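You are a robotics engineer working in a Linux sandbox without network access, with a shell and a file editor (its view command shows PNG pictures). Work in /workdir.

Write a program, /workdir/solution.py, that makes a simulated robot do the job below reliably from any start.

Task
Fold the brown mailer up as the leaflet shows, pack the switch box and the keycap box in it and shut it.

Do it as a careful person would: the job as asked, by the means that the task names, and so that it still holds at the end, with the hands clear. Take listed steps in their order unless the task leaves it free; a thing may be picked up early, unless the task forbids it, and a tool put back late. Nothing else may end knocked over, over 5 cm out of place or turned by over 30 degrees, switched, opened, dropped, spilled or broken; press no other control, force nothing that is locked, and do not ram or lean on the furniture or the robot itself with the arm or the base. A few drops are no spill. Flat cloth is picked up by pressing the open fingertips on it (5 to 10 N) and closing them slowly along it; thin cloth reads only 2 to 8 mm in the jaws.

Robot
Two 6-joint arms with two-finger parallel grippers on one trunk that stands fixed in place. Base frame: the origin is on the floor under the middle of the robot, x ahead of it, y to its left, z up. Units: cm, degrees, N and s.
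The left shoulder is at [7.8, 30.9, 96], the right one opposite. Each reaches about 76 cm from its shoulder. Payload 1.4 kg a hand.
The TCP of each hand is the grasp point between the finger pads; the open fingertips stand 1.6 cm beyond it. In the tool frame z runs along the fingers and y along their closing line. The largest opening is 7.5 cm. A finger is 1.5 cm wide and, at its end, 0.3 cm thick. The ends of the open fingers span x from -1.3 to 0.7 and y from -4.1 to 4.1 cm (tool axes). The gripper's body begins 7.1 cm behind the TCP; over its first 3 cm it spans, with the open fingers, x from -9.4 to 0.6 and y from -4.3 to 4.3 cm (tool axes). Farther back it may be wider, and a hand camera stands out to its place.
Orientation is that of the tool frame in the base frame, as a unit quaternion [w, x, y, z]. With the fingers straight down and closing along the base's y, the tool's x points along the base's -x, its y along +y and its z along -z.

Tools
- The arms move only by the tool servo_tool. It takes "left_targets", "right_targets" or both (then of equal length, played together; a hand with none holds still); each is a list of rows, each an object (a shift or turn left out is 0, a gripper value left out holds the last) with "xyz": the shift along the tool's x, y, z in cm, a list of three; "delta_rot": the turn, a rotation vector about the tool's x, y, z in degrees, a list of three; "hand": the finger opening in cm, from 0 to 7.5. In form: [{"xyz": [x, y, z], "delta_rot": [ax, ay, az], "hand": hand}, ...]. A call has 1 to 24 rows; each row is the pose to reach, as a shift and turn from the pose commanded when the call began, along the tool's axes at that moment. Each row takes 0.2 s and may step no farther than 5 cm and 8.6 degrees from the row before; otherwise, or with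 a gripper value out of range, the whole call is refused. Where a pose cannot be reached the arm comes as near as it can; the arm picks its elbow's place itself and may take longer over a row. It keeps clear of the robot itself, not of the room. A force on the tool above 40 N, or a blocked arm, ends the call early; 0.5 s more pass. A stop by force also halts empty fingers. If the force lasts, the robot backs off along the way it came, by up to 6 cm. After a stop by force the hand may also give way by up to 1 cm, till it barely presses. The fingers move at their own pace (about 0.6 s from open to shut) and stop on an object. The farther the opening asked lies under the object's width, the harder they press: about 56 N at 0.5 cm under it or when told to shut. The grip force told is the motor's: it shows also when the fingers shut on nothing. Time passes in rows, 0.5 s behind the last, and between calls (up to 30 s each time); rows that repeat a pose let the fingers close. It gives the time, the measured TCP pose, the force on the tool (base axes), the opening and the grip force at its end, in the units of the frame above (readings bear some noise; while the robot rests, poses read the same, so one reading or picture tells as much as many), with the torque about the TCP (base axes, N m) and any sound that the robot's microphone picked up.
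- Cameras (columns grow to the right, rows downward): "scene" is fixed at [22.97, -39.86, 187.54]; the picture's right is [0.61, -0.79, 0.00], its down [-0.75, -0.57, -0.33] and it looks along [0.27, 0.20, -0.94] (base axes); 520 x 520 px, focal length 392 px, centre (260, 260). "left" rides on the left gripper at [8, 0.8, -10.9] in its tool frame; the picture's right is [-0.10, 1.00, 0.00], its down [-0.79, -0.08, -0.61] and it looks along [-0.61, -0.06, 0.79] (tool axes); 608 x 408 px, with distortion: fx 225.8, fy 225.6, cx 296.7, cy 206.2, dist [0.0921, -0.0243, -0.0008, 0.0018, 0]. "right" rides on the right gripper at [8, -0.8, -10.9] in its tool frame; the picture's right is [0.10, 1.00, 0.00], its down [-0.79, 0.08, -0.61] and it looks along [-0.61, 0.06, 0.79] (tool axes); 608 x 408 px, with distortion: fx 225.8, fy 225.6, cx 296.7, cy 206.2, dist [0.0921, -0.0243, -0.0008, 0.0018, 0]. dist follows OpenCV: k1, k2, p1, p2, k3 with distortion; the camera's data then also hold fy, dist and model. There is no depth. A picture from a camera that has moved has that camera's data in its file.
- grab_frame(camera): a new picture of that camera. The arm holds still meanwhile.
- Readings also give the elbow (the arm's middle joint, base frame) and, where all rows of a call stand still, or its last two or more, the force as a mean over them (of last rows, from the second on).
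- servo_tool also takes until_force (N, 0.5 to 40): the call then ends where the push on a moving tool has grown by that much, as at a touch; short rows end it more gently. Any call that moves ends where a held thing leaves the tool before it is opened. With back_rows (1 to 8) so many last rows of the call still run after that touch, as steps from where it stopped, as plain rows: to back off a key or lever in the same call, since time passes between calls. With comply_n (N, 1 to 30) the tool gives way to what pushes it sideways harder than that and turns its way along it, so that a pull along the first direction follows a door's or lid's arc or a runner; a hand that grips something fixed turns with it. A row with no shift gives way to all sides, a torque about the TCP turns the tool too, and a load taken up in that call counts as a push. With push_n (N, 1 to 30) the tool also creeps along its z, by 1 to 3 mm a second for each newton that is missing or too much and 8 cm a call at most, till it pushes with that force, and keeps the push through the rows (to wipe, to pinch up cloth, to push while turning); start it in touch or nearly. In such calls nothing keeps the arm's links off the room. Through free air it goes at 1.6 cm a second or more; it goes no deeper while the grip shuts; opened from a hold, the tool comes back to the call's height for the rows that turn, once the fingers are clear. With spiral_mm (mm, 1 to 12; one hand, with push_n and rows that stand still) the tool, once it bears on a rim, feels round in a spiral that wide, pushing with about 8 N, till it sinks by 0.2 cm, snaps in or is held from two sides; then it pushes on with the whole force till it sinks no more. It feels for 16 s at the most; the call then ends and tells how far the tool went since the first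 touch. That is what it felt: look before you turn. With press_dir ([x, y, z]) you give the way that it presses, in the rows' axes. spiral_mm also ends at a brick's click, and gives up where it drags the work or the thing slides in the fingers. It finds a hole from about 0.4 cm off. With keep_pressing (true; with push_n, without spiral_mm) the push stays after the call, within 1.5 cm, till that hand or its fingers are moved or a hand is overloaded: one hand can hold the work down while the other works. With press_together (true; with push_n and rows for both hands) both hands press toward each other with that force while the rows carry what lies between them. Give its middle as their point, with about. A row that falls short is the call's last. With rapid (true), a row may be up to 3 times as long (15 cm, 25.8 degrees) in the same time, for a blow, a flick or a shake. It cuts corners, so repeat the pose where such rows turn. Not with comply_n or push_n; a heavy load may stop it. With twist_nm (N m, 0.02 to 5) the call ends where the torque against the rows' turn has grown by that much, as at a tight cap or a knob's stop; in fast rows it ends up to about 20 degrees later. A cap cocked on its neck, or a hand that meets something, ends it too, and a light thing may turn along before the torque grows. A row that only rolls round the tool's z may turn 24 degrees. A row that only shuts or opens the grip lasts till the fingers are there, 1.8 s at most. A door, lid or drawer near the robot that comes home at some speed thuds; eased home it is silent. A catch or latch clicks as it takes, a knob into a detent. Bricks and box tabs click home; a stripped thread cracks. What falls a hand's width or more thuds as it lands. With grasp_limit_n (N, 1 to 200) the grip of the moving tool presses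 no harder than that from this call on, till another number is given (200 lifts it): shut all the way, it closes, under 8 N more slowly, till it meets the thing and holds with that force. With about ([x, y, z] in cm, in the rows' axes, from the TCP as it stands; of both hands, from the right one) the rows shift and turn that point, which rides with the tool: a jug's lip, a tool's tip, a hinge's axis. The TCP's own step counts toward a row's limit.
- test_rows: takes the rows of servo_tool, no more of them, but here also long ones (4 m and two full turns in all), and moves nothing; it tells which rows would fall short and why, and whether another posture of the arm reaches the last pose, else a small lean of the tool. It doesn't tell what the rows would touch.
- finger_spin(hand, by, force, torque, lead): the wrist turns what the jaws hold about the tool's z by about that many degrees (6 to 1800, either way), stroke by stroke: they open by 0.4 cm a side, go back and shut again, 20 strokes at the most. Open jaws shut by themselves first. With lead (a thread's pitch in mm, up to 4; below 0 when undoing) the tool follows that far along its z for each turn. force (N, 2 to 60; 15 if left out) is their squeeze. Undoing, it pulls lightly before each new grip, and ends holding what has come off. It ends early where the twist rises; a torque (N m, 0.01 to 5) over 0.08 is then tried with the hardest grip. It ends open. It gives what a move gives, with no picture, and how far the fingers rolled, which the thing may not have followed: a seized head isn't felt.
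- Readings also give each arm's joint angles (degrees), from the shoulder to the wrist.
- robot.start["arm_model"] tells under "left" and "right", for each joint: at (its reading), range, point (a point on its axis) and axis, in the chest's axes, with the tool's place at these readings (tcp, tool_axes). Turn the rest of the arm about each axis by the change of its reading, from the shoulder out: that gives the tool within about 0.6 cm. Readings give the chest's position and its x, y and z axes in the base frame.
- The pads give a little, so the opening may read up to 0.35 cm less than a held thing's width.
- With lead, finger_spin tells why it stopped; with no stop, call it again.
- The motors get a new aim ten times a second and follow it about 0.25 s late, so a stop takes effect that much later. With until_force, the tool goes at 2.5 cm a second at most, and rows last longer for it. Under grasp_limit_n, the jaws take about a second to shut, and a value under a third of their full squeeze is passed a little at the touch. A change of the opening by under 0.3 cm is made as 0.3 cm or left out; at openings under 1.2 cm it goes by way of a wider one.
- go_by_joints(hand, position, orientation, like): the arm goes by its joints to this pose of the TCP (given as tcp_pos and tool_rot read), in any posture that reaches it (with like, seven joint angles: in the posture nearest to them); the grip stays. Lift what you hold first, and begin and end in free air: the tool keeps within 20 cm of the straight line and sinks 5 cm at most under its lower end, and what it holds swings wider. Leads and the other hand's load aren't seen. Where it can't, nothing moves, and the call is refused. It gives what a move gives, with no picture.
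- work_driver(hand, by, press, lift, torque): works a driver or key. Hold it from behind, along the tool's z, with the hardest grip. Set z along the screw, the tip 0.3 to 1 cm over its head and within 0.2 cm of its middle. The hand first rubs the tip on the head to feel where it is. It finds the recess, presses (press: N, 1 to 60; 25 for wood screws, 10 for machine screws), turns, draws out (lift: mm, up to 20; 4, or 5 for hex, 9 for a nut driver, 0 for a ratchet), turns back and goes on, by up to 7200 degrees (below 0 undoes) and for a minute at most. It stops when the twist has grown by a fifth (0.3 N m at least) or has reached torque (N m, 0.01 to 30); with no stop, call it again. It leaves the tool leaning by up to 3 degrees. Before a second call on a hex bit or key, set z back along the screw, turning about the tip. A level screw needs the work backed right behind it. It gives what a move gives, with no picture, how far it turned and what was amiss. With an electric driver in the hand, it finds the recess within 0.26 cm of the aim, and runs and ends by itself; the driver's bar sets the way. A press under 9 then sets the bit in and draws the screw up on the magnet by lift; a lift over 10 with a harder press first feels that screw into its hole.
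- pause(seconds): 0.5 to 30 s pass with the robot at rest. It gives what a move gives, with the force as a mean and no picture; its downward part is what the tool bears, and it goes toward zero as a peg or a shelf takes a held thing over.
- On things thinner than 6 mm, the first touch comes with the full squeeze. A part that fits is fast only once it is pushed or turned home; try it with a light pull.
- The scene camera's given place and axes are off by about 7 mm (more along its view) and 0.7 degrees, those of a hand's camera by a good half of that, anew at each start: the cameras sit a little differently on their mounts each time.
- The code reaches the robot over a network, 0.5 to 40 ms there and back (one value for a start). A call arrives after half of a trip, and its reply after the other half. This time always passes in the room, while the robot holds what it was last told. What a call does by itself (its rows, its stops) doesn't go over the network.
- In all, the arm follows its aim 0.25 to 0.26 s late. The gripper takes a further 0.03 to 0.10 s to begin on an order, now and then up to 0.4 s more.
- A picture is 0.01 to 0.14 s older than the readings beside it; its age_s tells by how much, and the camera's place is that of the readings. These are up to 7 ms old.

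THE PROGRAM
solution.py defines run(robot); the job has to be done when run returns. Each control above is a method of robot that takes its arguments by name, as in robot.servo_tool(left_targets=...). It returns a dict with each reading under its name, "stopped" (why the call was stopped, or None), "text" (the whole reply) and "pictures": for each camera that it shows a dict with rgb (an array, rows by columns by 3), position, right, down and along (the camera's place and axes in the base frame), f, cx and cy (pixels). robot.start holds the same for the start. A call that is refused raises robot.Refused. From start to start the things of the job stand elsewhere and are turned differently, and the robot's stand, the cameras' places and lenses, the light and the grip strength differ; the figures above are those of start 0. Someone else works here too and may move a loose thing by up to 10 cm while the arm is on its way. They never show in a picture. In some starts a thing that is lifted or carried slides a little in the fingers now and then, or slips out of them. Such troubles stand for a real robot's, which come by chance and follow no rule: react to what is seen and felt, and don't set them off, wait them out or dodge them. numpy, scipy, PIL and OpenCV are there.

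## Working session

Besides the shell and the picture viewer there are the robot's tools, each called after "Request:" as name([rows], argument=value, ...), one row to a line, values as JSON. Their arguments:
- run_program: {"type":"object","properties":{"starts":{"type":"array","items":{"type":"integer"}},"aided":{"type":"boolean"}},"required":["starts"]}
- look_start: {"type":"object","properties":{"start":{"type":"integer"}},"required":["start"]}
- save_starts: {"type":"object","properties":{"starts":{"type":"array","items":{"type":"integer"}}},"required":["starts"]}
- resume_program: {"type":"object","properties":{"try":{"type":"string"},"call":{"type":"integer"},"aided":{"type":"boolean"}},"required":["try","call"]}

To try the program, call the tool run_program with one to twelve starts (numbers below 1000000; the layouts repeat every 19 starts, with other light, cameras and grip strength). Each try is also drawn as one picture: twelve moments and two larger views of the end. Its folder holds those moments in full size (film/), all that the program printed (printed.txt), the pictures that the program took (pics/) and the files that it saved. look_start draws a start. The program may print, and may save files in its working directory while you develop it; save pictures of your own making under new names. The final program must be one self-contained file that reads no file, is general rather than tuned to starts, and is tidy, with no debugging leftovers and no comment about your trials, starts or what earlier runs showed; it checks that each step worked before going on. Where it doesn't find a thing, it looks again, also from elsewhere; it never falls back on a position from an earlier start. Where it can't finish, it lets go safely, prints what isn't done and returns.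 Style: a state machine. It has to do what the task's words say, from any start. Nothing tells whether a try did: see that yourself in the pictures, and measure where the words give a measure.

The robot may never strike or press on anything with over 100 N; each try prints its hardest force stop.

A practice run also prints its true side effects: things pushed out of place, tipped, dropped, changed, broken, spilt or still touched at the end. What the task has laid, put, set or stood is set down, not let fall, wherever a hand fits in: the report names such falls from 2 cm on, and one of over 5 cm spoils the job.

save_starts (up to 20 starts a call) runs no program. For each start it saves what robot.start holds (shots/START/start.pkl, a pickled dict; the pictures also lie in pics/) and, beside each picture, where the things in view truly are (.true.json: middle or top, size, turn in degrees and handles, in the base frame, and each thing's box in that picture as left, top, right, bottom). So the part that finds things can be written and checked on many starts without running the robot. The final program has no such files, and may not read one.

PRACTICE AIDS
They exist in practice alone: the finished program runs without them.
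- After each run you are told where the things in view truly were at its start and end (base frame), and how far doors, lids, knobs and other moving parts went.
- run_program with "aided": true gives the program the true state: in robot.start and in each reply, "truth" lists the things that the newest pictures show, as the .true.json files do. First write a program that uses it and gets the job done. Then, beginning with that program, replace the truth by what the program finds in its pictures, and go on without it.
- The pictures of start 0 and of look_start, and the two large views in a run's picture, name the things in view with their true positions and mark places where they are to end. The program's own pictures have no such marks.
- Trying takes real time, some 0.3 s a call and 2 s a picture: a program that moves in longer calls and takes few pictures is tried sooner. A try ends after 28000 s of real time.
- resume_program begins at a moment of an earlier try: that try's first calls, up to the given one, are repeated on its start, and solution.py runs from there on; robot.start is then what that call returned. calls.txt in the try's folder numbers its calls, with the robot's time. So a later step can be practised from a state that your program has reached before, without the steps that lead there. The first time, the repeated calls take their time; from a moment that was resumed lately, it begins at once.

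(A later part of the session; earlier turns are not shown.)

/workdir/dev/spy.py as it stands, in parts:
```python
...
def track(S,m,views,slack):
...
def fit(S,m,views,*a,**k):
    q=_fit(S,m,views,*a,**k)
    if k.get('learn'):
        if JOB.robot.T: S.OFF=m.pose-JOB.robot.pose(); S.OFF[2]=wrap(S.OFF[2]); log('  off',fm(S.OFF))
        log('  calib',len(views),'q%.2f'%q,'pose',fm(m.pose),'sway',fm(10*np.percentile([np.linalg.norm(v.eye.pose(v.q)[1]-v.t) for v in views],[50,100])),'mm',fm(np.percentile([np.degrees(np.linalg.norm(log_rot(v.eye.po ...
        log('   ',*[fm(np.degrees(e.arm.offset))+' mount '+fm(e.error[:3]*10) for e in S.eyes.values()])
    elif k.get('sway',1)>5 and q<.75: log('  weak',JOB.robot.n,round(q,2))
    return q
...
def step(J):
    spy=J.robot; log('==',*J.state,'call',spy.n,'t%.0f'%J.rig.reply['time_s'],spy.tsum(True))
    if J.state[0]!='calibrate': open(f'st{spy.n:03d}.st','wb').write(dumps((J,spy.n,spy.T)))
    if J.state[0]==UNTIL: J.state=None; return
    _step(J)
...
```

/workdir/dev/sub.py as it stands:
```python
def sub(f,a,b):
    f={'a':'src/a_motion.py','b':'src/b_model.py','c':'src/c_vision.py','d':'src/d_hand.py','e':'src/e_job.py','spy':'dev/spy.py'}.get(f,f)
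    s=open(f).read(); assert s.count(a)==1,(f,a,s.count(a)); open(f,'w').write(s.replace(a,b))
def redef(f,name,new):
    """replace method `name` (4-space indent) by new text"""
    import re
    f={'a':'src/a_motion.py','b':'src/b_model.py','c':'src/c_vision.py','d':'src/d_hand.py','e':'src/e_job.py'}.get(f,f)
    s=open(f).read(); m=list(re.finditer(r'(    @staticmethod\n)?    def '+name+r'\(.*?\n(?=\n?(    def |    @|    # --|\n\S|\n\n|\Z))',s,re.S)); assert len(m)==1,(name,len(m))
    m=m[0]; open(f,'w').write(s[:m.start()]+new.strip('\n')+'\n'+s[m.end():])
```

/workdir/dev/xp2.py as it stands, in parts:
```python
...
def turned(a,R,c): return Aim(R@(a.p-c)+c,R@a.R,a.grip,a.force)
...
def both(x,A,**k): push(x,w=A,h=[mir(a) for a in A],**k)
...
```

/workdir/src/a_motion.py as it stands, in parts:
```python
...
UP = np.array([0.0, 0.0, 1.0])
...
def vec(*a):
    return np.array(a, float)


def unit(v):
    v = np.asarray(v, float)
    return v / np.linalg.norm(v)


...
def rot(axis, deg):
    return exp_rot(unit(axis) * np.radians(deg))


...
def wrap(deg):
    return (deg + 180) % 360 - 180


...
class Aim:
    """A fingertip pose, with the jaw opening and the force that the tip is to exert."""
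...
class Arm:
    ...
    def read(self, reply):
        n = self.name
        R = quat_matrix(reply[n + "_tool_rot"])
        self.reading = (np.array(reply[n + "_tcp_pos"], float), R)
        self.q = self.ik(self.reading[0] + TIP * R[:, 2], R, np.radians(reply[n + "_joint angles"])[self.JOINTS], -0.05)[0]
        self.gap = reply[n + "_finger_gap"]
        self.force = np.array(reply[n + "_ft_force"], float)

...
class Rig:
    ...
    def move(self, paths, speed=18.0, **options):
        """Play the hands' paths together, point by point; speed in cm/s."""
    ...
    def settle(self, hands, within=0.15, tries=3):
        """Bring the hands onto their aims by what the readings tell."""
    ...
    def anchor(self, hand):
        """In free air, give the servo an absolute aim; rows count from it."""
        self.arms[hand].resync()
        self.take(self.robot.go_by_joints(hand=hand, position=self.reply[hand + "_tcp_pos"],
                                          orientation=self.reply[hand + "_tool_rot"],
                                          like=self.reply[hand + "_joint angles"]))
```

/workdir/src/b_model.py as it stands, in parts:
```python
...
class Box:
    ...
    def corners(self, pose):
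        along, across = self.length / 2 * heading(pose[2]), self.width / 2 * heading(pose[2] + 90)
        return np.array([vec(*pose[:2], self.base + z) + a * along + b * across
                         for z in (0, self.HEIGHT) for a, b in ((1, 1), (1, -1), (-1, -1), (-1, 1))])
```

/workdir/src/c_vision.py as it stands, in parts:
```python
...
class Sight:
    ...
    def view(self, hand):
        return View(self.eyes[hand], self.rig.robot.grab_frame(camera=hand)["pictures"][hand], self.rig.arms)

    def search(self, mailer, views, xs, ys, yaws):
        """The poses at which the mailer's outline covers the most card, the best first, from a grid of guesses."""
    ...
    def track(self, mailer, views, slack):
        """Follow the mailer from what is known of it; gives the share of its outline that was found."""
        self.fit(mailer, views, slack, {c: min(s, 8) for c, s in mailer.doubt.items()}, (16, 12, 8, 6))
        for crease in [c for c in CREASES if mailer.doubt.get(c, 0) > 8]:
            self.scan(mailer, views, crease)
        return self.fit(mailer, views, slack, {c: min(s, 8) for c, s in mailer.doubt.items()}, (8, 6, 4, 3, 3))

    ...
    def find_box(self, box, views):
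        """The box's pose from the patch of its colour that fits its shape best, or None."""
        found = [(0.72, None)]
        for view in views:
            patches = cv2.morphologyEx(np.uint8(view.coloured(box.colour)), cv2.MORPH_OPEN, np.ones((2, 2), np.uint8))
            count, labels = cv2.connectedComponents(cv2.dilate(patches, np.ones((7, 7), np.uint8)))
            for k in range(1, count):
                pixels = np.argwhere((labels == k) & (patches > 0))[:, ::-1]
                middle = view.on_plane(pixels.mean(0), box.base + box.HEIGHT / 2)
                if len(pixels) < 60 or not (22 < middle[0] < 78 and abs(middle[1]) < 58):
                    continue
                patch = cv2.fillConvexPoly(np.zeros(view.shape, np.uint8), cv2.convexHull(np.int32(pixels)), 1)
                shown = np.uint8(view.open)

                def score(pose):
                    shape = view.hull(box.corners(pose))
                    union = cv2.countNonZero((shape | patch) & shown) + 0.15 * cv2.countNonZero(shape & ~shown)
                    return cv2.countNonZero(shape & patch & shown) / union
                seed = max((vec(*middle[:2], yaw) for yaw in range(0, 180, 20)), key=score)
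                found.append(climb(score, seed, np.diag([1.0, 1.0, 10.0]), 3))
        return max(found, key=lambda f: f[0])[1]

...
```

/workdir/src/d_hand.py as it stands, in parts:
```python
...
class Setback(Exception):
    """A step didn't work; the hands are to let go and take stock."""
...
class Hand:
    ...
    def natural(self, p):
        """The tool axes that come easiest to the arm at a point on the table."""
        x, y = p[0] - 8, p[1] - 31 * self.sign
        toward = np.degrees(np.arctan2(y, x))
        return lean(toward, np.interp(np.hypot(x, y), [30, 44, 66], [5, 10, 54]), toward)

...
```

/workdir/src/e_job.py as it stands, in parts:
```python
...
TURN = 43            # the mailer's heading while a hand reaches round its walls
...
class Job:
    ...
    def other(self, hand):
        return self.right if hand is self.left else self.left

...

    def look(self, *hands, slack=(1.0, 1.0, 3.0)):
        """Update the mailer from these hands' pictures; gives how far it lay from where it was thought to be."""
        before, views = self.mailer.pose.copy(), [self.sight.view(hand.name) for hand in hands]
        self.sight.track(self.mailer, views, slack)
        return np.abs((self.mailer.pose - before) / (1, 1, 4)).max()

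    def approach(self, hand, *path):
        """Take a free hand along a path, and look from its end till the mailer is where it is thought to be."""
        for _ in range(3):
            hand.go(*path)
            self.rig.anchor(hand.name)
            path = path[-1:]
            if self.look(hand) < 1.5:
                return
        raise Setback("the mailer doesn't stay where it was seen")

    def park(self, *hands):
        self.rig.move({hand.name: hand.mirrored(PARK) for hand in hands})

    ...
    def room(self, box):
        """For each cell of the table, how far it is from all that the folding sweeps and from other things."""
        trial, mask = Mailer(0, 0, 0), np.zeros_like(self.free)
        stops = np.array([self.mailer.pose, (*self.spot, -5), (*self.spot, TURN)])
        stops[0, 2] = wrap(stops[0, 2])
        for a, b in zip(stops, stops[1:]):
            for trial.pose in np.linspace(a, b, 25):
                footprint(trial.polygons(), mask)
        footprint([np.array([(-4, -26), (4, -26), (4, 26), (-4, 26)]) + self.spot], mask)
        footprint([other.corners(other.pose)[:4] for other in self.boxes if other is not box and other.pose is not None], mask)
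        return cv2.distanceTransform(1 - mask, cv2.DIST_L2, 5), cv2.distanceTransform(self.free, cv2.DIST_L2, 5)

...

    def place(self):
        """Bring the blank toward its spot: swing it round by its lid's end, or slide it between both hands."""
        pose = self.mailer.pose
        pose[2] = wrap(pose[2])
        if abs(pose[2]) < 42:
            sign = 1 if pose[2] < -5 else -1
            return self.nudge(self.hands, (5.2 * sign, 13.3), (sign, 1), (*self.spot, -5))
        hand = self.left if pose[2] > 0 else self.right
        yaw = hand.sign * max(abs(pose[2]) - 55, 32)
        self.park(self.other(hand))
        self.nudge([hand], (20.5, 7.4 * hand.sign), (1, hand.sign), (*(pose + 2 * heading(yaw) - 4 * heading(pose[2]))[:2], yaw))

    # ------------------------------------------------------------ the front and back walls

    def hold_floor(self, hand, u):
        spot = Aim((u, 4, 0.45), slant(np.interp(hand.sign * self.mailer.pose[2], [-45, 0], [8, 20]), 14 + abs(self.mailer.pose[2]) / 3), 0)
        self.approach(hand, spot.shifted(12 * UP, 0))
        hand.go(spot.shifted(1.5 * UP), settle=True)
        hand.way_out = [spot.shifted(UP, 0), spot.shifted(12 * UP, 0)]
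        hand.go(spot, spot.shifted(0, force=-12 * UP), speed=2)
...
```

View /workdir/start0/pics/000_scene.png

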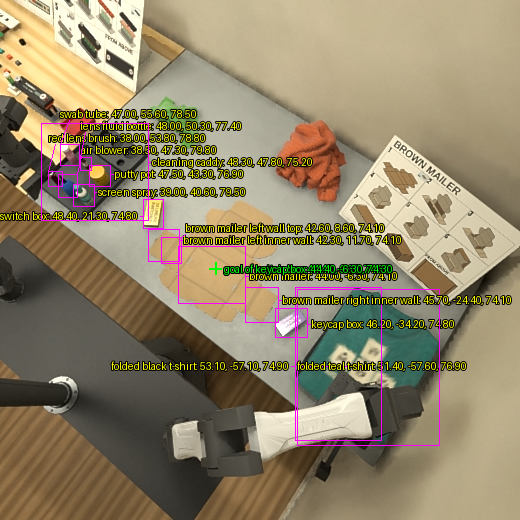

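```bash
cd /workdir && cat dev/mock3.py dev/hand.py; dev/lg 6; ls runs/062_start14 | tr '\n' ' '
```

```text
import sys,pickle,os,json,numpy as np
sys.path.insert(0,'/workdir/dev')
src=open('/workdir/dev/mock.py').read().split("os.makedirs")[0]; exec(src)
os.makedirs('/workdir/tmp/mock',exist_ok=True); os.chdir('/workdir/tmp/mock')
G={'__name__':'sol'}; exec(compile(open('/workdir/solution.py').read(),'solution.py','exec'),G)
from hand import *
import cv2
I=int(sys.argv[1]); TR={}
for c in('scene','left','right'): TR.update({t['name']:t for t in json.load(open(f'/workdir/shots/{I}/pics/000_{c}.true.json'))['things']})
PT={}
for n,(_,_,_,o) in G['PANELS'].items():
    o=np.array(o,'f4'); g=np.stack(np.meshgrid(*[np.linspace(a,b,int((b-a)/.5)+2) for a,b in zip(o.min(0),o.max(0))]),-1).reshape(-1,2)
    g=g[[cv2.pointPolygonTest(o,(float(a),float(b)),True)>-.05 for a,b in g]]; PT[n]=np.c_[g,np.full(len(g),.15)]
now={}; worst={}; cmd=G['Arm'].command; send=G['Rig'].send; grip={}
NF=2*len(FING); H=-np.r_[FING[:,2],FING[:,2]]
def wrist(a,p,R):
    J=a.fk(a.q_goal+a.offset)[2]; ax=J[3:,4]; W=p+R@np.array([-4.4,0,-18.03])
    if ax[:2]@(W[:2]-a.points[0][:2])+30*ax[2]<0: ax=-ax
    return cyl(W+3*ax,W+8.8*ax,3)
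prev={}
def low(k,v): worst[k]=min(worst.get(k,99),v)
SH=max([t['centre'][1]+t['size'][0]/2 for n,t in TR.items() if 't-shirt' in n] or [-40])
def command(a,aim):
    r=cmd(a,aim)
    if aim.grip is not None: grip[a.name]=aim.grip
    p,R,_=a.fk(a.q_goal+a.offset); now[a.name]=P=np.vstack([handpts(a.name,p,R,grip.get(a.name,a.gap)),wrist(a,p,R)])
    if len(now)==2: low('hands',gap(now['left'][::2],now['right'][::2])-2)
    low(a.name[0]+':table',P[NF:,2].min()-74.7)
    low(a.name[0]+':trunk',np.hypot(np.maximum(P[:,0]-15,0),np.maximum(np.abs(P[:,2]-88)-1,0)).min()-3)
    low(a.name[0]+':shirt',np.hypot(np.maximum(P[:,1]-SH,0),np.maximum(P[:,2]-78,0)).min())
    e=np.degrees(np.linalg.norm(G['log_rot'](R.T@aim.R))); d=np.linalg.norm(p-aim.p)
    if e>4: low(a.name[0]+':ik',-e)
    qd=np.degrees(a.q_goal)
    if qd[2]<42: low(a.name[0]+':elbow',qd[2]-42)
    if abs(qd[3])>81: low(a.name[0]+':wrist',81-abs(qd[3]))
    if d>.2: low(a.name[0]+':ikp',-d)
    J=G['JOB']; Rb,tb=J.mailer.place()
    if J.state and J.state[0]!='place': check(a.name,(P-tb)@Rb,J)
    return r
def check(nm,Q,J):
    tf=cKDTree(Q[:NF][H>3.1]); tbody=cKDTree(Q[NF:])
    for n,(r_,t_) in J.mailer.frames().items():
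        X=PT[n]@r_.T+t_
        low(nm[0]+'B:'+G['AB'].get(n,n),tbody.query(X,distance_upper_bound=3)[0].min())
        if len(sys.argv)>2: low(nm[0]+'f:'+G['AB'].get(n,n),tf.query(X,distance_upper_bound=3)[0].min()+.3)
def send2(g,rows,o):
    send(g,rows,o)
    w={k:round(float(v),1) for k,v in worst.items() if v<.9}; old=dict(prev); prev.clear(); prev.update(w); w={k:v for k,v in w.items() if v<old.get(k,9)-.25}
    fr=sys._getframe(1)
    while not(isinstance(fr.f_locals.get('self'),G['Job'])): fr=fr.f_back
    if w: G['log'](f' {fr.f_code.co_name}:{fr.f_lineno}',*[f'{k}={v}' for k,v in w.items()])
    worst.clear()
G['Arm'].command=command; G['Rig'].send=send2
Job,Sight=G['Job'],G['Sight']; vec=G['vec']
def survey(J):
    t=TR['brown mailer']; J.mailer.pose=vec(*t['centre'][:2],G['wrap'](t['yaw']+90)); return ('calibrate',)
def spot(J):
    for b in J.boxes: b.pose=vec(*TR[b.name]['centre'][:2],TR[b.name]['yaw'])
    C=G['CELLS']; J.free=np.uint8((C[...,0]>32)&(C[...,0]<74)&(C[...,1]>SH)&(C[...,1]<SH+80)); J.spot=vec(46,max(0,SH+29)); J.views=[]
Job.survey=survey; Job.choose_spot=spot; Job.look=lambda *a,**k:0; Job.check_pinch=Job.check_box=lambda *a:None
Sight.fit=lambda *a,**k:1; Sight.find_box=lambda S,b,v:b.pose
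class FV:
    def __init__(s,e): s.eye=e; s.q=e.arm.q; s.t=e.pose(s.q)[1]
Sight.view=lambda S,h: FV(S.eyes[h])
cal=Job.calibrate
def calibrate(J):
    J.views=[J.sight.view('left')]*2; return cal(J)
Job.calibrate=calibrate
G['Rig'].heard=property(lambda s:'click',lambda s,v:None)
G['Arm'].miss=lambda a:np.zeros(3)
m=Mock(I); m.start['truth']=[]
G['run'](m)
print(open('log.txt').read().replace('\n ',' |'))
import numpy as np
from scipy.spatial import cKDTree
def _grid(f,na,nb):
    a,b=np.meshgrid(np.linspace(0,1,na),np.linspace(0,1,nb)); return np.stack(f(a.ravel(),b.ravel()),-1)
H=[0,2.5,4,5.2,6.3,7,8]; XL=[-.5,-2.7,-4,-5,-7,-9.4,-9.4]; TH=[.3,.7,1.1,1.7,2.3,2.5,2.5]
def _finger():
    P=[]
    for h in np.arange(0,8.01,.4):
        xl,t=np.interp(h,H,XL),np.interp(h,H,TH)
        for x in np.linspace(xl,.6,int((.6-xl)/.5)+2):
            for y in np.linspace(0,t,int(t/.8)+2): P.append((x,y,-h))
    return np.array(P)
def _box(lo,hi,s=.7):
    G=np.stack(np.meshgrid(*[np.linspace(a,b,int((b-a)/s)+2) for a,b in zip(lo,hi)]),-1).reshape(-1,3)
    return G[((G==lo)|(G==hi)).any(1)]
def cyl(a,b,r):
    d=(b-a)/np.linalg.norm(b-a); e=np.cross(d,(.3,.5,.81)); e/=np.linalg.norm(e); f=np.cross(d,e)
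    t,w=np.meshgrid(np.linspace(0,1,int(np.linalg.norm(b-a)/.9)+2),np.linspace(0,6.283,20)); t,w=t.ravel()[:,None],w.ravel()[:,None]
    return a+t*(b-a)+r*(np.cos(w)*e+np.sin(w)*f)
FING=_finger()
BODY=np.vstack([_box((-9.6,-4.6,-10.5),(.6,4.6,-8)),_box((-9.6,-1.5,-12.5),(-7.3,1.5,-10.5)),cyl(np.array([-4.45,0,-10.5]),np.array([-4.45,0,-24]),2.9)])
def cam(s): return np.vstack([_box((-1.6,-.5+.4*s,-13.5),(7,.5+.4*s,-12.5)),_box((6.4,-1.2+.8*s,-14.2),(9.4,1.2+.8*s,-11.2))])
def handpts(name,p,R,g):
    L=np.vstack([FING+(0,g/2,0),FING*(1,-1,1)-(0,g/2,0),BODY,cam(1 if name=='left' else -1)])
    return L@R.T+p
def gap(A,B): return cKDTree(A).query(B,distance_upper_bound=12)[0].min()
#### runs/061_start15
== place call 48 t68 M45.6,4.4,86| look 53 lr q0.88 d0.1,-0.0,0.0|['6.3,14.6,0.2', '-7.1,-14.2,0.5'] ['5.5,13.7,0.2', '-6.3,-14.3,0.2'] 45.6,4.4,86.0|['6.6,14.4,0.2', '-7.9,-14.2,0.4'] ['6.5,12.9,0.2', '-8.3,-13.6,0.2'] 45.6,4.4,86.0|['6.9,13.7,0.2', '-9.1,-14.1,0.5'] ['7.3,11.7,0.2', '-9.9,-13.3,0.2'] 45.2,4.3,85.0|['6.4,13.4,0.2', '-9.8,-14.1,0.4'] ['6.6,11.6,0.2', '-10.6,-13.4,0.2'] 45.4,4.5,79.0|['5.8,13.5,0.2', '-10.3,-14.0,0.4'] ['6.2,11.5,0.2', '-11.0,-13.3,0.2'] 45.7,4.4,73.0|['5.6,13.3,0.2', '-11.8,-13.1,0.4'] ['6.3,11.1,0.2', '-12.7,-12.4,0.2'] 46.3,4.6,71.0|['5.8,13.1,0.2', '-13.4,-11.9,0.3'] ['6.8,10.4,0.2', '-14.3,-11.2,0.2'] 46.8,4.6,70.0|['5.5,13.2,0.2', '-14.8,-9.8,0.3'] ['6.1,11.9,0.2', '-15.6,-9.2,0.2'] 49.1,4.3,65.0|['5.5,13.2,0.3', '-17.1,-6.5,0.3'] ['5.7,13.1,0.2', '-17.9,-5.9,0.2'] 51.8,4.0,64.0
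FAIL 69 ZeroDivisionError division by zero ['place:1057'] M51.8,4.0,64|
#### runs/062_start14
== survey call 0 t0 M36.1,0.4,13
== calibrate call 3 t1 M36.1,0.4,13| off -1.4,-0.0,0.1| calib 14 q1.01 pose 34.7,0.4,13.1 sway 0.4,0.7 mm 0.2,0.3 deg| 0.5,0.2,0.5,2.3,0.4,-2.7 mount -1.7,-1.8,1.1 -0.2,-0.1,0.6,3.5,0.9,0.9 mount 1.8,-0.4,-4.7| box 30 swi d-1.0,0.2,2.8| box 30 key d-1.3,-0.2,-0.8
== clear_table call 30 t40 M36.1,0.4,13| box 32 swi d-1.2,0.1,-1.0| box 35 swi d-1.3,0.1,0.2
== place call 47 t61 M36.1,0.4,13| look 52 lr q0.97 d-0.1,-0.0,0.1| look 58 lr q0.96 d-0.0,-0.1,-0.1
== lift_front call 58 t73 M46.7,-0.1,-8| look 61 r q0.95 d-0.0,0.1,-0.1| look 66 l q0.97 d-0.1,-0.0,-0.2| look 74 l q1.03 d-0.2,0.0,0.6| look 84 l q0.95 d-0.0,0.1,-0.9
== fold_front call 84 t112 M46.7,-0.1,-7 F=30 fe+=22| look 87 l q0.91 d-0.0,-0.2,-0.5| look 103 l q1.05 d-0.1,-0.1,-0.6 F79/85
== fold_back call 103 t157 M47.8,-0.9,42 F=85 fe+=-3| look 106 r q0.92 d0.1,0.1,-0.3 F79/85| look 112 l q0.91 d-0.2,-0.0,-0.6 F79/85| look 120 l q0.89 d-0.0,0.0,-0.3| look 123 l q0.92 d-0.3,-0.2,-0.8| look 131 l q0.85 d-0.0,-0.0,-0.5| look 147 l q1.03 d-0.1,-0.1,-0.7
== fold_sides call 147 t237 M47.8,-1.3,41 B=81 F=84 fe+=-3| look 151 r q0.94 d-0.2,0.0,-0.6| look 159 l q0.93 d-0.0,0.2,-0.7| look 169 l q0.90 d-0.1,0.1,-0.7| look 180 l q0.91 d-0.2,0.1,-0.9| look 190 r q0.90 d1.5,-0.1,-0.3!| look 199 r q1.12 d-0.1,-0.2,-0.2 be-13/0!| look 209 r q0.98 d-0.1,-0.2,-0.3 fe-79/73| look 212 r q0.95 d0.2,-0.3,-0.2| look 224 r q0.99 d-0.1,-0.1,-0.1| look 235 r q0.71 d-0.1,-0.2,-0.5 L15/0!| call 254 ['stopped in row 2 (right hand): the held thing left the tool; the commanded pose is now the measured one']
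FAIL 254 Blocked stopped in row 2 (right hand): the held thing left the tool; the commanded pose is now the measured one ['fold_sides:1299', 'roll_side:1265', 'latch:1274', 'go:770', 'travel:765', 'move:206', 'send:222'] M48.0,-0.1,-1 t1 B=73 be+=90 be-=90 F=8|
#### runs/062_start15
== survey call 0 t0 M45.6,4.4,86
== calibrate call 3 t2 M45.6,4.4,86| off -0.1,-0.8,-0.7| calib 14 q0.98 pose 45.5,3.6,85.3 sway 0.3,0.5 mm 0.2,0.4 deg| 0.7,-0.1,-0.2,-0.8,-0.2,2.2 mount 0.8,-2.6,1.6 -0.5,0.0,0.2,1.8,2.7,2.9 mount 2.0,1.1,-2.9| box 30 swi d0.7,-0.1,-1.2| box 30 key d-0.2,-0.7,-0.2
== clear_table call 30 t40 M45.6,4.4,86| box 32 key d-0.4,-0.5,-1.5| box 35 key d-0.3,-0.7,-0.2
== place call 49 t66 M45.6,4.4,86| look 53 l q0.94 d-0.1,0.1,-0.0| look 61 l q0.15 d-2.3,0.7,-21.2!
== place call 61 t80 M50.4,0.3,50| look 65 l q0.95 d-0.1,0.3,-0.6| look 73 l q0.89 d0.1,0.2,-0.1
== place call 73 t91 M50.9,-1.4,42| look 78 lr q0.97 d0.1,-0.1,0.1| look 84 lr q0.98 d-0.0,-0.0,0.2
== lift_front call 84 t104 M46.1,0.7,-4| look 87 r q0.95 d0.1,0.2,0.3| look 92 l q0.93 d-0.1,-0.0,0.4| look 100 l q1.01 d-0.2,-0.1,0.7| look 108 l q0.92 d0.1,-0.1,0.2
== fold_front call 108 t141 M46.1,0.7,-4 F=31 fe+=23| look 111 l q1.00 d0.2,0.0,-0.1| look 125 l q1.08 d-0.0,-0.1,-0.5 F78/85
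== fold_back call 125 t184 M46.7,0.0,44 F=85 fe+=-3| look 128 r q0.92 d0.0,0.2,-0.3 F78/85| look 133 l q0.91 d-0.1,-0.1,-0.5 F78/85| look 141 l q0.91 d0.0,0.0,-0.4| look 154 l q0.89 d-0.2,-0.2,-0.4 w+0/-16!
== fold_sides call 154 t246 M45.9,-0.2,40 B=80 F=85 fe+=-3 w+=-16| look 158 r q0.93 d-0.4,-0.1,-0.0 fe+2/-3| look 165 l q0.94 d-0.2,-0.0,-0.5 fe+2/-3| look 174 l q1.07 d-0.2,-0.0,-0.5| look 183 l q0.95 d0.0,0.1,0.5| look 192 r q0.97 d-0.0,-0.3,0.1| look 204 r q1.15 d-0.1,-0.1,-0.8 be+89/76!| look 213 r q0.20 d-1.5,-0.6,-12.7! fe+89/104! be-66/74 fe-95/14!| look 216 r q1.07 d0.0,-0.1,0.1 be-64/74!| look 219 r q1.07 d0.1,-0.2,-0.0| look 228 r q1.01 d0.1,-0.3,-0.3| look 239 r q0.76 d0.5,-0.1,-0.0 L12/1! fe+104/94!| call 265 ['stopped in row 4 (right hand): the held thing left the tool; the commanded pose is now the measured one']
FAIL 265 Blocked stopped in row 4 (right hand): the held thing left the tool; the commanded pose is now the measured one ['fold_sides:1299', 'roll_side:1265', 'latch:1276', 'go:770', 'travel:765', 'move:206', 'send:222'] M51.6,1.8,21 B=78 be+=76 be-=90 F=86 fe|
#### runs/062_start9
== survey call 0 t0 M46.7,17.8,-75
== calibrate call 3 t2 M46.7,17.8,-75| off -0.2,0.2,0.6| calib 14 q0.99 pose 46.5,18.0,-74.4 sway 0.3,0.7 mm 0.2,0.4 deg| -0.8,0.1,-0.1,1.0,-0.9,-1.7 mount 0.4,-0.6,2.1 1.6,-0.2,0.2,-1.9,1.9,-3.8 mount -1.6,-0.3,0.7| box 30 swi d0.1,0.3,0.5| box 30 key d0.5,0.4,1.0
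== clear_table call 30 t39 M46.7,17.8,-75| box 32 swi d-0.2,0.6,0.5| box 35 swi d-0.3,0.1,0.5| box 52 key d0.1,0.3,1.0| box 55 key d0.1,0.2,1.0
== place call 72 t92 M46.7,17.8,-75| look 76 r q0.90 d-0.1,-0.1,0.0| call 82 ['stopped in row 19 (right hand): the force on the tool passed its limit at 40 N (the readings are from after the stop); the commanded pose is now the m']
FAIL 82 Blocked stopped in row 19 (right hand): the force on the tool passed its limit at 40 N (the readings are from after the stop); the commanded pose is now the m ['place:1064', 'nudge:1050', 'move:206', 'send:222'] M46.7,17.8,-75|
#### runs/063_start9
== place call 72 t92 M46.7,17.8,-75| look 76 r q0.91 d-0.0,-0.0,-0.0|21.4,-9.0,0.3 20.9,-8.0,0.2 46.7,17.8,-75.0 -8.4,-7.8,4.7 1.0,1.0,-1.0,1.0,1.0,1.0|21.5,-8.9,0.3 21.0,-7.6,0.3 46.7,17.8,-75.0 -9.1,-5.6,5.2 -1.0,1.0,-1.0,-1.0,0.6,1.0|21.6,-8.8,0.3 21.0,-7.2,0.3 46.7,17.8,-75.0 -7.2,-4.7,6.7 -1.0,1.0,-1.0,-1.0,0.2,1.0|21.7,-8.8,0.3 21.1,-6.7,0.3 46.7,17.8,-75.0 -2.4,-0.5,5.6 -1.0,1.0,-1.0,-1.0,-0.2,1.0|21.7,-8.8,0.3 21.1,-6.3,0.3 46.7,17.8,-75.0 -9.6,-3.7,6.5 -1.0,1.0,-1.0,-1.0,-0.7,1.0|21.7,-8.7,0.3 21.2,-5.9,0.3 46.7,17.8,-75.0 -10.8,-4.5,7.3 -1.0,1.0,-1.0,-1.0,-1.0,1.0
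FAIL 90 ZeroDivisionError division by zero ['place:1070', 'nudge:1056'] M46.7,17.8,-75|
#### runs/064_start14
  look 87 l q0.96 d-0.0,-0.1,-0.6|['back', 'back_ear+', 'back_ear-', 'front', 'front_ear+', 'front_ear-', 'inner+', 'inner-', 'outer+', 'outer-', 'top+', 'top-']|146 139.7 139.7 rest 74.3 73.4 M47.9,-0.6,41|146 139.8 142.1 rest 84.5 84.5 M48.2,-0.5,43|146 140.9 143.3 rest 85.5 85.5 M48.4,-0.5,43|146 140.3 143.4 rest 85.6 85.6 M48.5,-0.6,43|low 70.1 75.1|high 101.8 85.6|low 55.0 76.8|high 101.7 85.6
END 129 M48.7,-1.1,43 F=88 fe+=-3 swi 41.4,30.5,74.8 key 35.9,-25.5,74.8|
calls.txt film film.png log.txt look052.pk look058.pk look061.pk look066.pk look074.pk look084.pk look087.pk look103.pk look106.pk look112.pk look120.pk look123.pk look131.pk look147.pk look151.pk look159.pk look169.pk look180.pk look190.pk look199.pk look209.pk look212.pk look224.pk look235.pk pics printed.txt solution.py st000.st st030.st st047.st st058.st st084.st st103.st st147.st trace.txt 
```

```bash
cd /workdir && cat > tmp/ed.py <<'E'
exec(open('dev/sub.py').read())
redef('e','nudge','''
    def nudge(self, corners, goal):
        """Slide the blank to goal with fingertips in the corners between its ears and its side panels.

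        corners gives for each hand the signs of its corner's u and v.
        """
        mailer, hands = self.mailer, list(corners)

        def aims(gap, height, down=0.0):
            result, (turned, t) = {}, mailer.place()
            for hand, signs in corners.items():
                signs = vec(*signs, 0)
                p = turned @ (signs * (5.2, 13.3, 0)) + t
                R = hand.natural(p)
                size = np.abs(turned.T @ R[:, :2]) @ (0.6, 0.35)
                result[hand.name] = Aim(p + turned @ (signs * (size + gap)) + (height + size[2]) * UP, R, 0, -down * UP)
            return result
        for _ in range(3):
            self.rig.move(aims(0.8, 10))
            for hand in hands:
                self.rig.anchor(hand.name)
            if self.look(*hands) < 1.5:
                break
        self.rig.move(aims(0.8, 1.2))
        self.rig.settle([hand.name for hand in hands])
        path = [aims(0.8, 0.1, 2)]
        self.rig.move(path[0], 2)
        for mailer.pose in np.linspace(mailer.pose, goal, 9):
            path.append(aims(0.05, 0.1, 2))
            for name, aim in path[-1].items():
                aim.force += 2 * unit(aim.p - path[-2][name].p + 1e-6 * UP)
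        self.rig.move({name: [step[name] for step in path[1:]] for name in path[0]}, 5)
        self.rig.move({name: [aims(0.6, 0.3)[name], aims(1, 10)[name]] for name in path[0]})
        self.look(*hands, slack=(2, 2, 6))

    def swung(self):
        """The pose of a blank that lies crosswise, once a fingertip has swung it round; else its pose as it is."""
        pose = self.mailer.pose
        pose[2] = wrap(pose[2])
        if abs(pose[2]) < 42:
            return pose
        yaw, pivot = np.sign(pose[2]) * max(abs(pose[2]) - 55, 28), vec(5, -10.8 * np.sign(pose[2]), 0)
        return vec(*pose[:2] + ((rot(UP, pose[2]) - rot(UP, yaw)) @ pivot)[:2], yaw)
''')
redef('e','place','''
    def place(self):
        """Bring the blank toward its spot: swing it round with one hand, or slide it between both."""
        pose, goal = self.mailer.pose, self.swung()
        if goal is not pose:
            corner = pose[1] + (rot(UP, pose[2]) @ (-5.2, 13.3 * np.sign(pose[2]), 0))[1]
            hand = self.left if corner + 10 * np.sign(pose[2]) > 0 else self.right
            self.park(self.other(hand))
            return self.nudge({hand: (-1, np.sign(pose[2]))}, goal)
        goal = vec(*self.spot, -5)
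        turn = np.radians(goal[2] - pose[2])
        du, dv, _ = rot(UP, -(goal[2] + pose[2]) / 2) @ (goal - pose) + 4.5 * turn * V

        def least_push(ends):
            twist = (144 * turn - (5.2 * ends[int(dv > 0)] - 4.5) * dv) / 26.6
            return min(ends[0] * (twist - du / 2), -ends[1] * (twist + du / 2))
        ends = max(((1, 1), (1, -1), (-1, 1), (-1, -1)), key=least_push)
        self.nudge({hand: (end, hand.sign) for hand, end in zip(self.hands, ends)}, goal)
''')
sub('e','''        stops = np.array([self.mailer.pose, (*self.spot, -5), (*self.spot, TURN)])
        stops[0, 2] = wrap(stops[0, 2])
''','''        stops = np.array([self.mailer.pose, self.swung(), (*self.spot, -5), (*self.spot, TURN)])
''')
sub('d','[30, 44, 66], [5, 10, 54]','[36, 44, 66], [0, 8, 54]')
redef('e','look','''
    def look(self, *hands, slack=(1.0, 1.0, 3.0)):
        """Update the mailer from these hands' pictures; gives how far it lay from where it was thought to be."""
        mailer, views = self.mailer, [self.sight.view(hand.name) for hand in hands]
        before, fold = mailer.pose.copy(), dict(mailer.fold)
        best = self.sight.track(mailer, views, slack), mailer.pose, mailer.fold
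        if best[0] < 0.65:
            mailer.fold = fold
            grid = (centre + np.arange(-reach, reach + 1, reach / 2) for centre, reach in zip(before, (10, 10, 36)))
            for mailer.pose in self.sight.search(mailer, views, *grid)[:3]:
                mailer.fold = dict(fold)
                best = max(best, (self.sight.track(mailer, views, (3, 3, 8)), mailer.pose, mailer.fold), key=lambda b: b[0])
        if best[0] < 0.5:
            mailer.pose, mailer.fold = before, fold
            raise Setback("the mailer isn't to be seen")
        _, mailer.pose, mailer.fold = best
        return np.abs((mailer.pose - before) / (1, 1, 4)).max()
''')
sub('c','''        self.fit(mailer, views, slack, {c: min(s, 8) for c, s in mailer.doubt.items()}, (16, 12, 8, 6))
''','''        for view in views:
            view.R, view.t, _ = view.eye.pose(view.q)
        self.fit(mailer, views, slack, {c: min(s, 8) for c, s in mailer.doubt.items()}, (16, 12, 8, 6))
''')
E
python3 tmp/ed.py && dev/mk 0 lift_front && for i in 1 5 6 9 10 14 15; do echo "## $i"; python3 dev/mock3.py $i | grep -A3 -E "^== (place|clear)" | grep -v "^== lift" | cut -c1-300; done
```

```text
## 1
== clear_table call 15 t0 
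== place call 28 t0 
END 36 

## 5
== clear_table call 15 t0 
== place call 28 t0 
END 37 

## 6
== clear_table call 15 t0 
== place call 41 t0 
== place call 48 t0 
END 56 

## 9
== clear_table call 15 t0 
== place call 28 t0 
== place call 36 t0 
END 44 

## 10
== clear_table call 15 t0 
== place call 41 t0 
END 49 

## 14
== clear_table call 15 t0 
== place call 28 t0 
END 36 

## 15
== clear_table call 15 t0 
== place call 41 t0 
== place call 49 t0  |nudge:1061 r:table=0.6
END 58 
```

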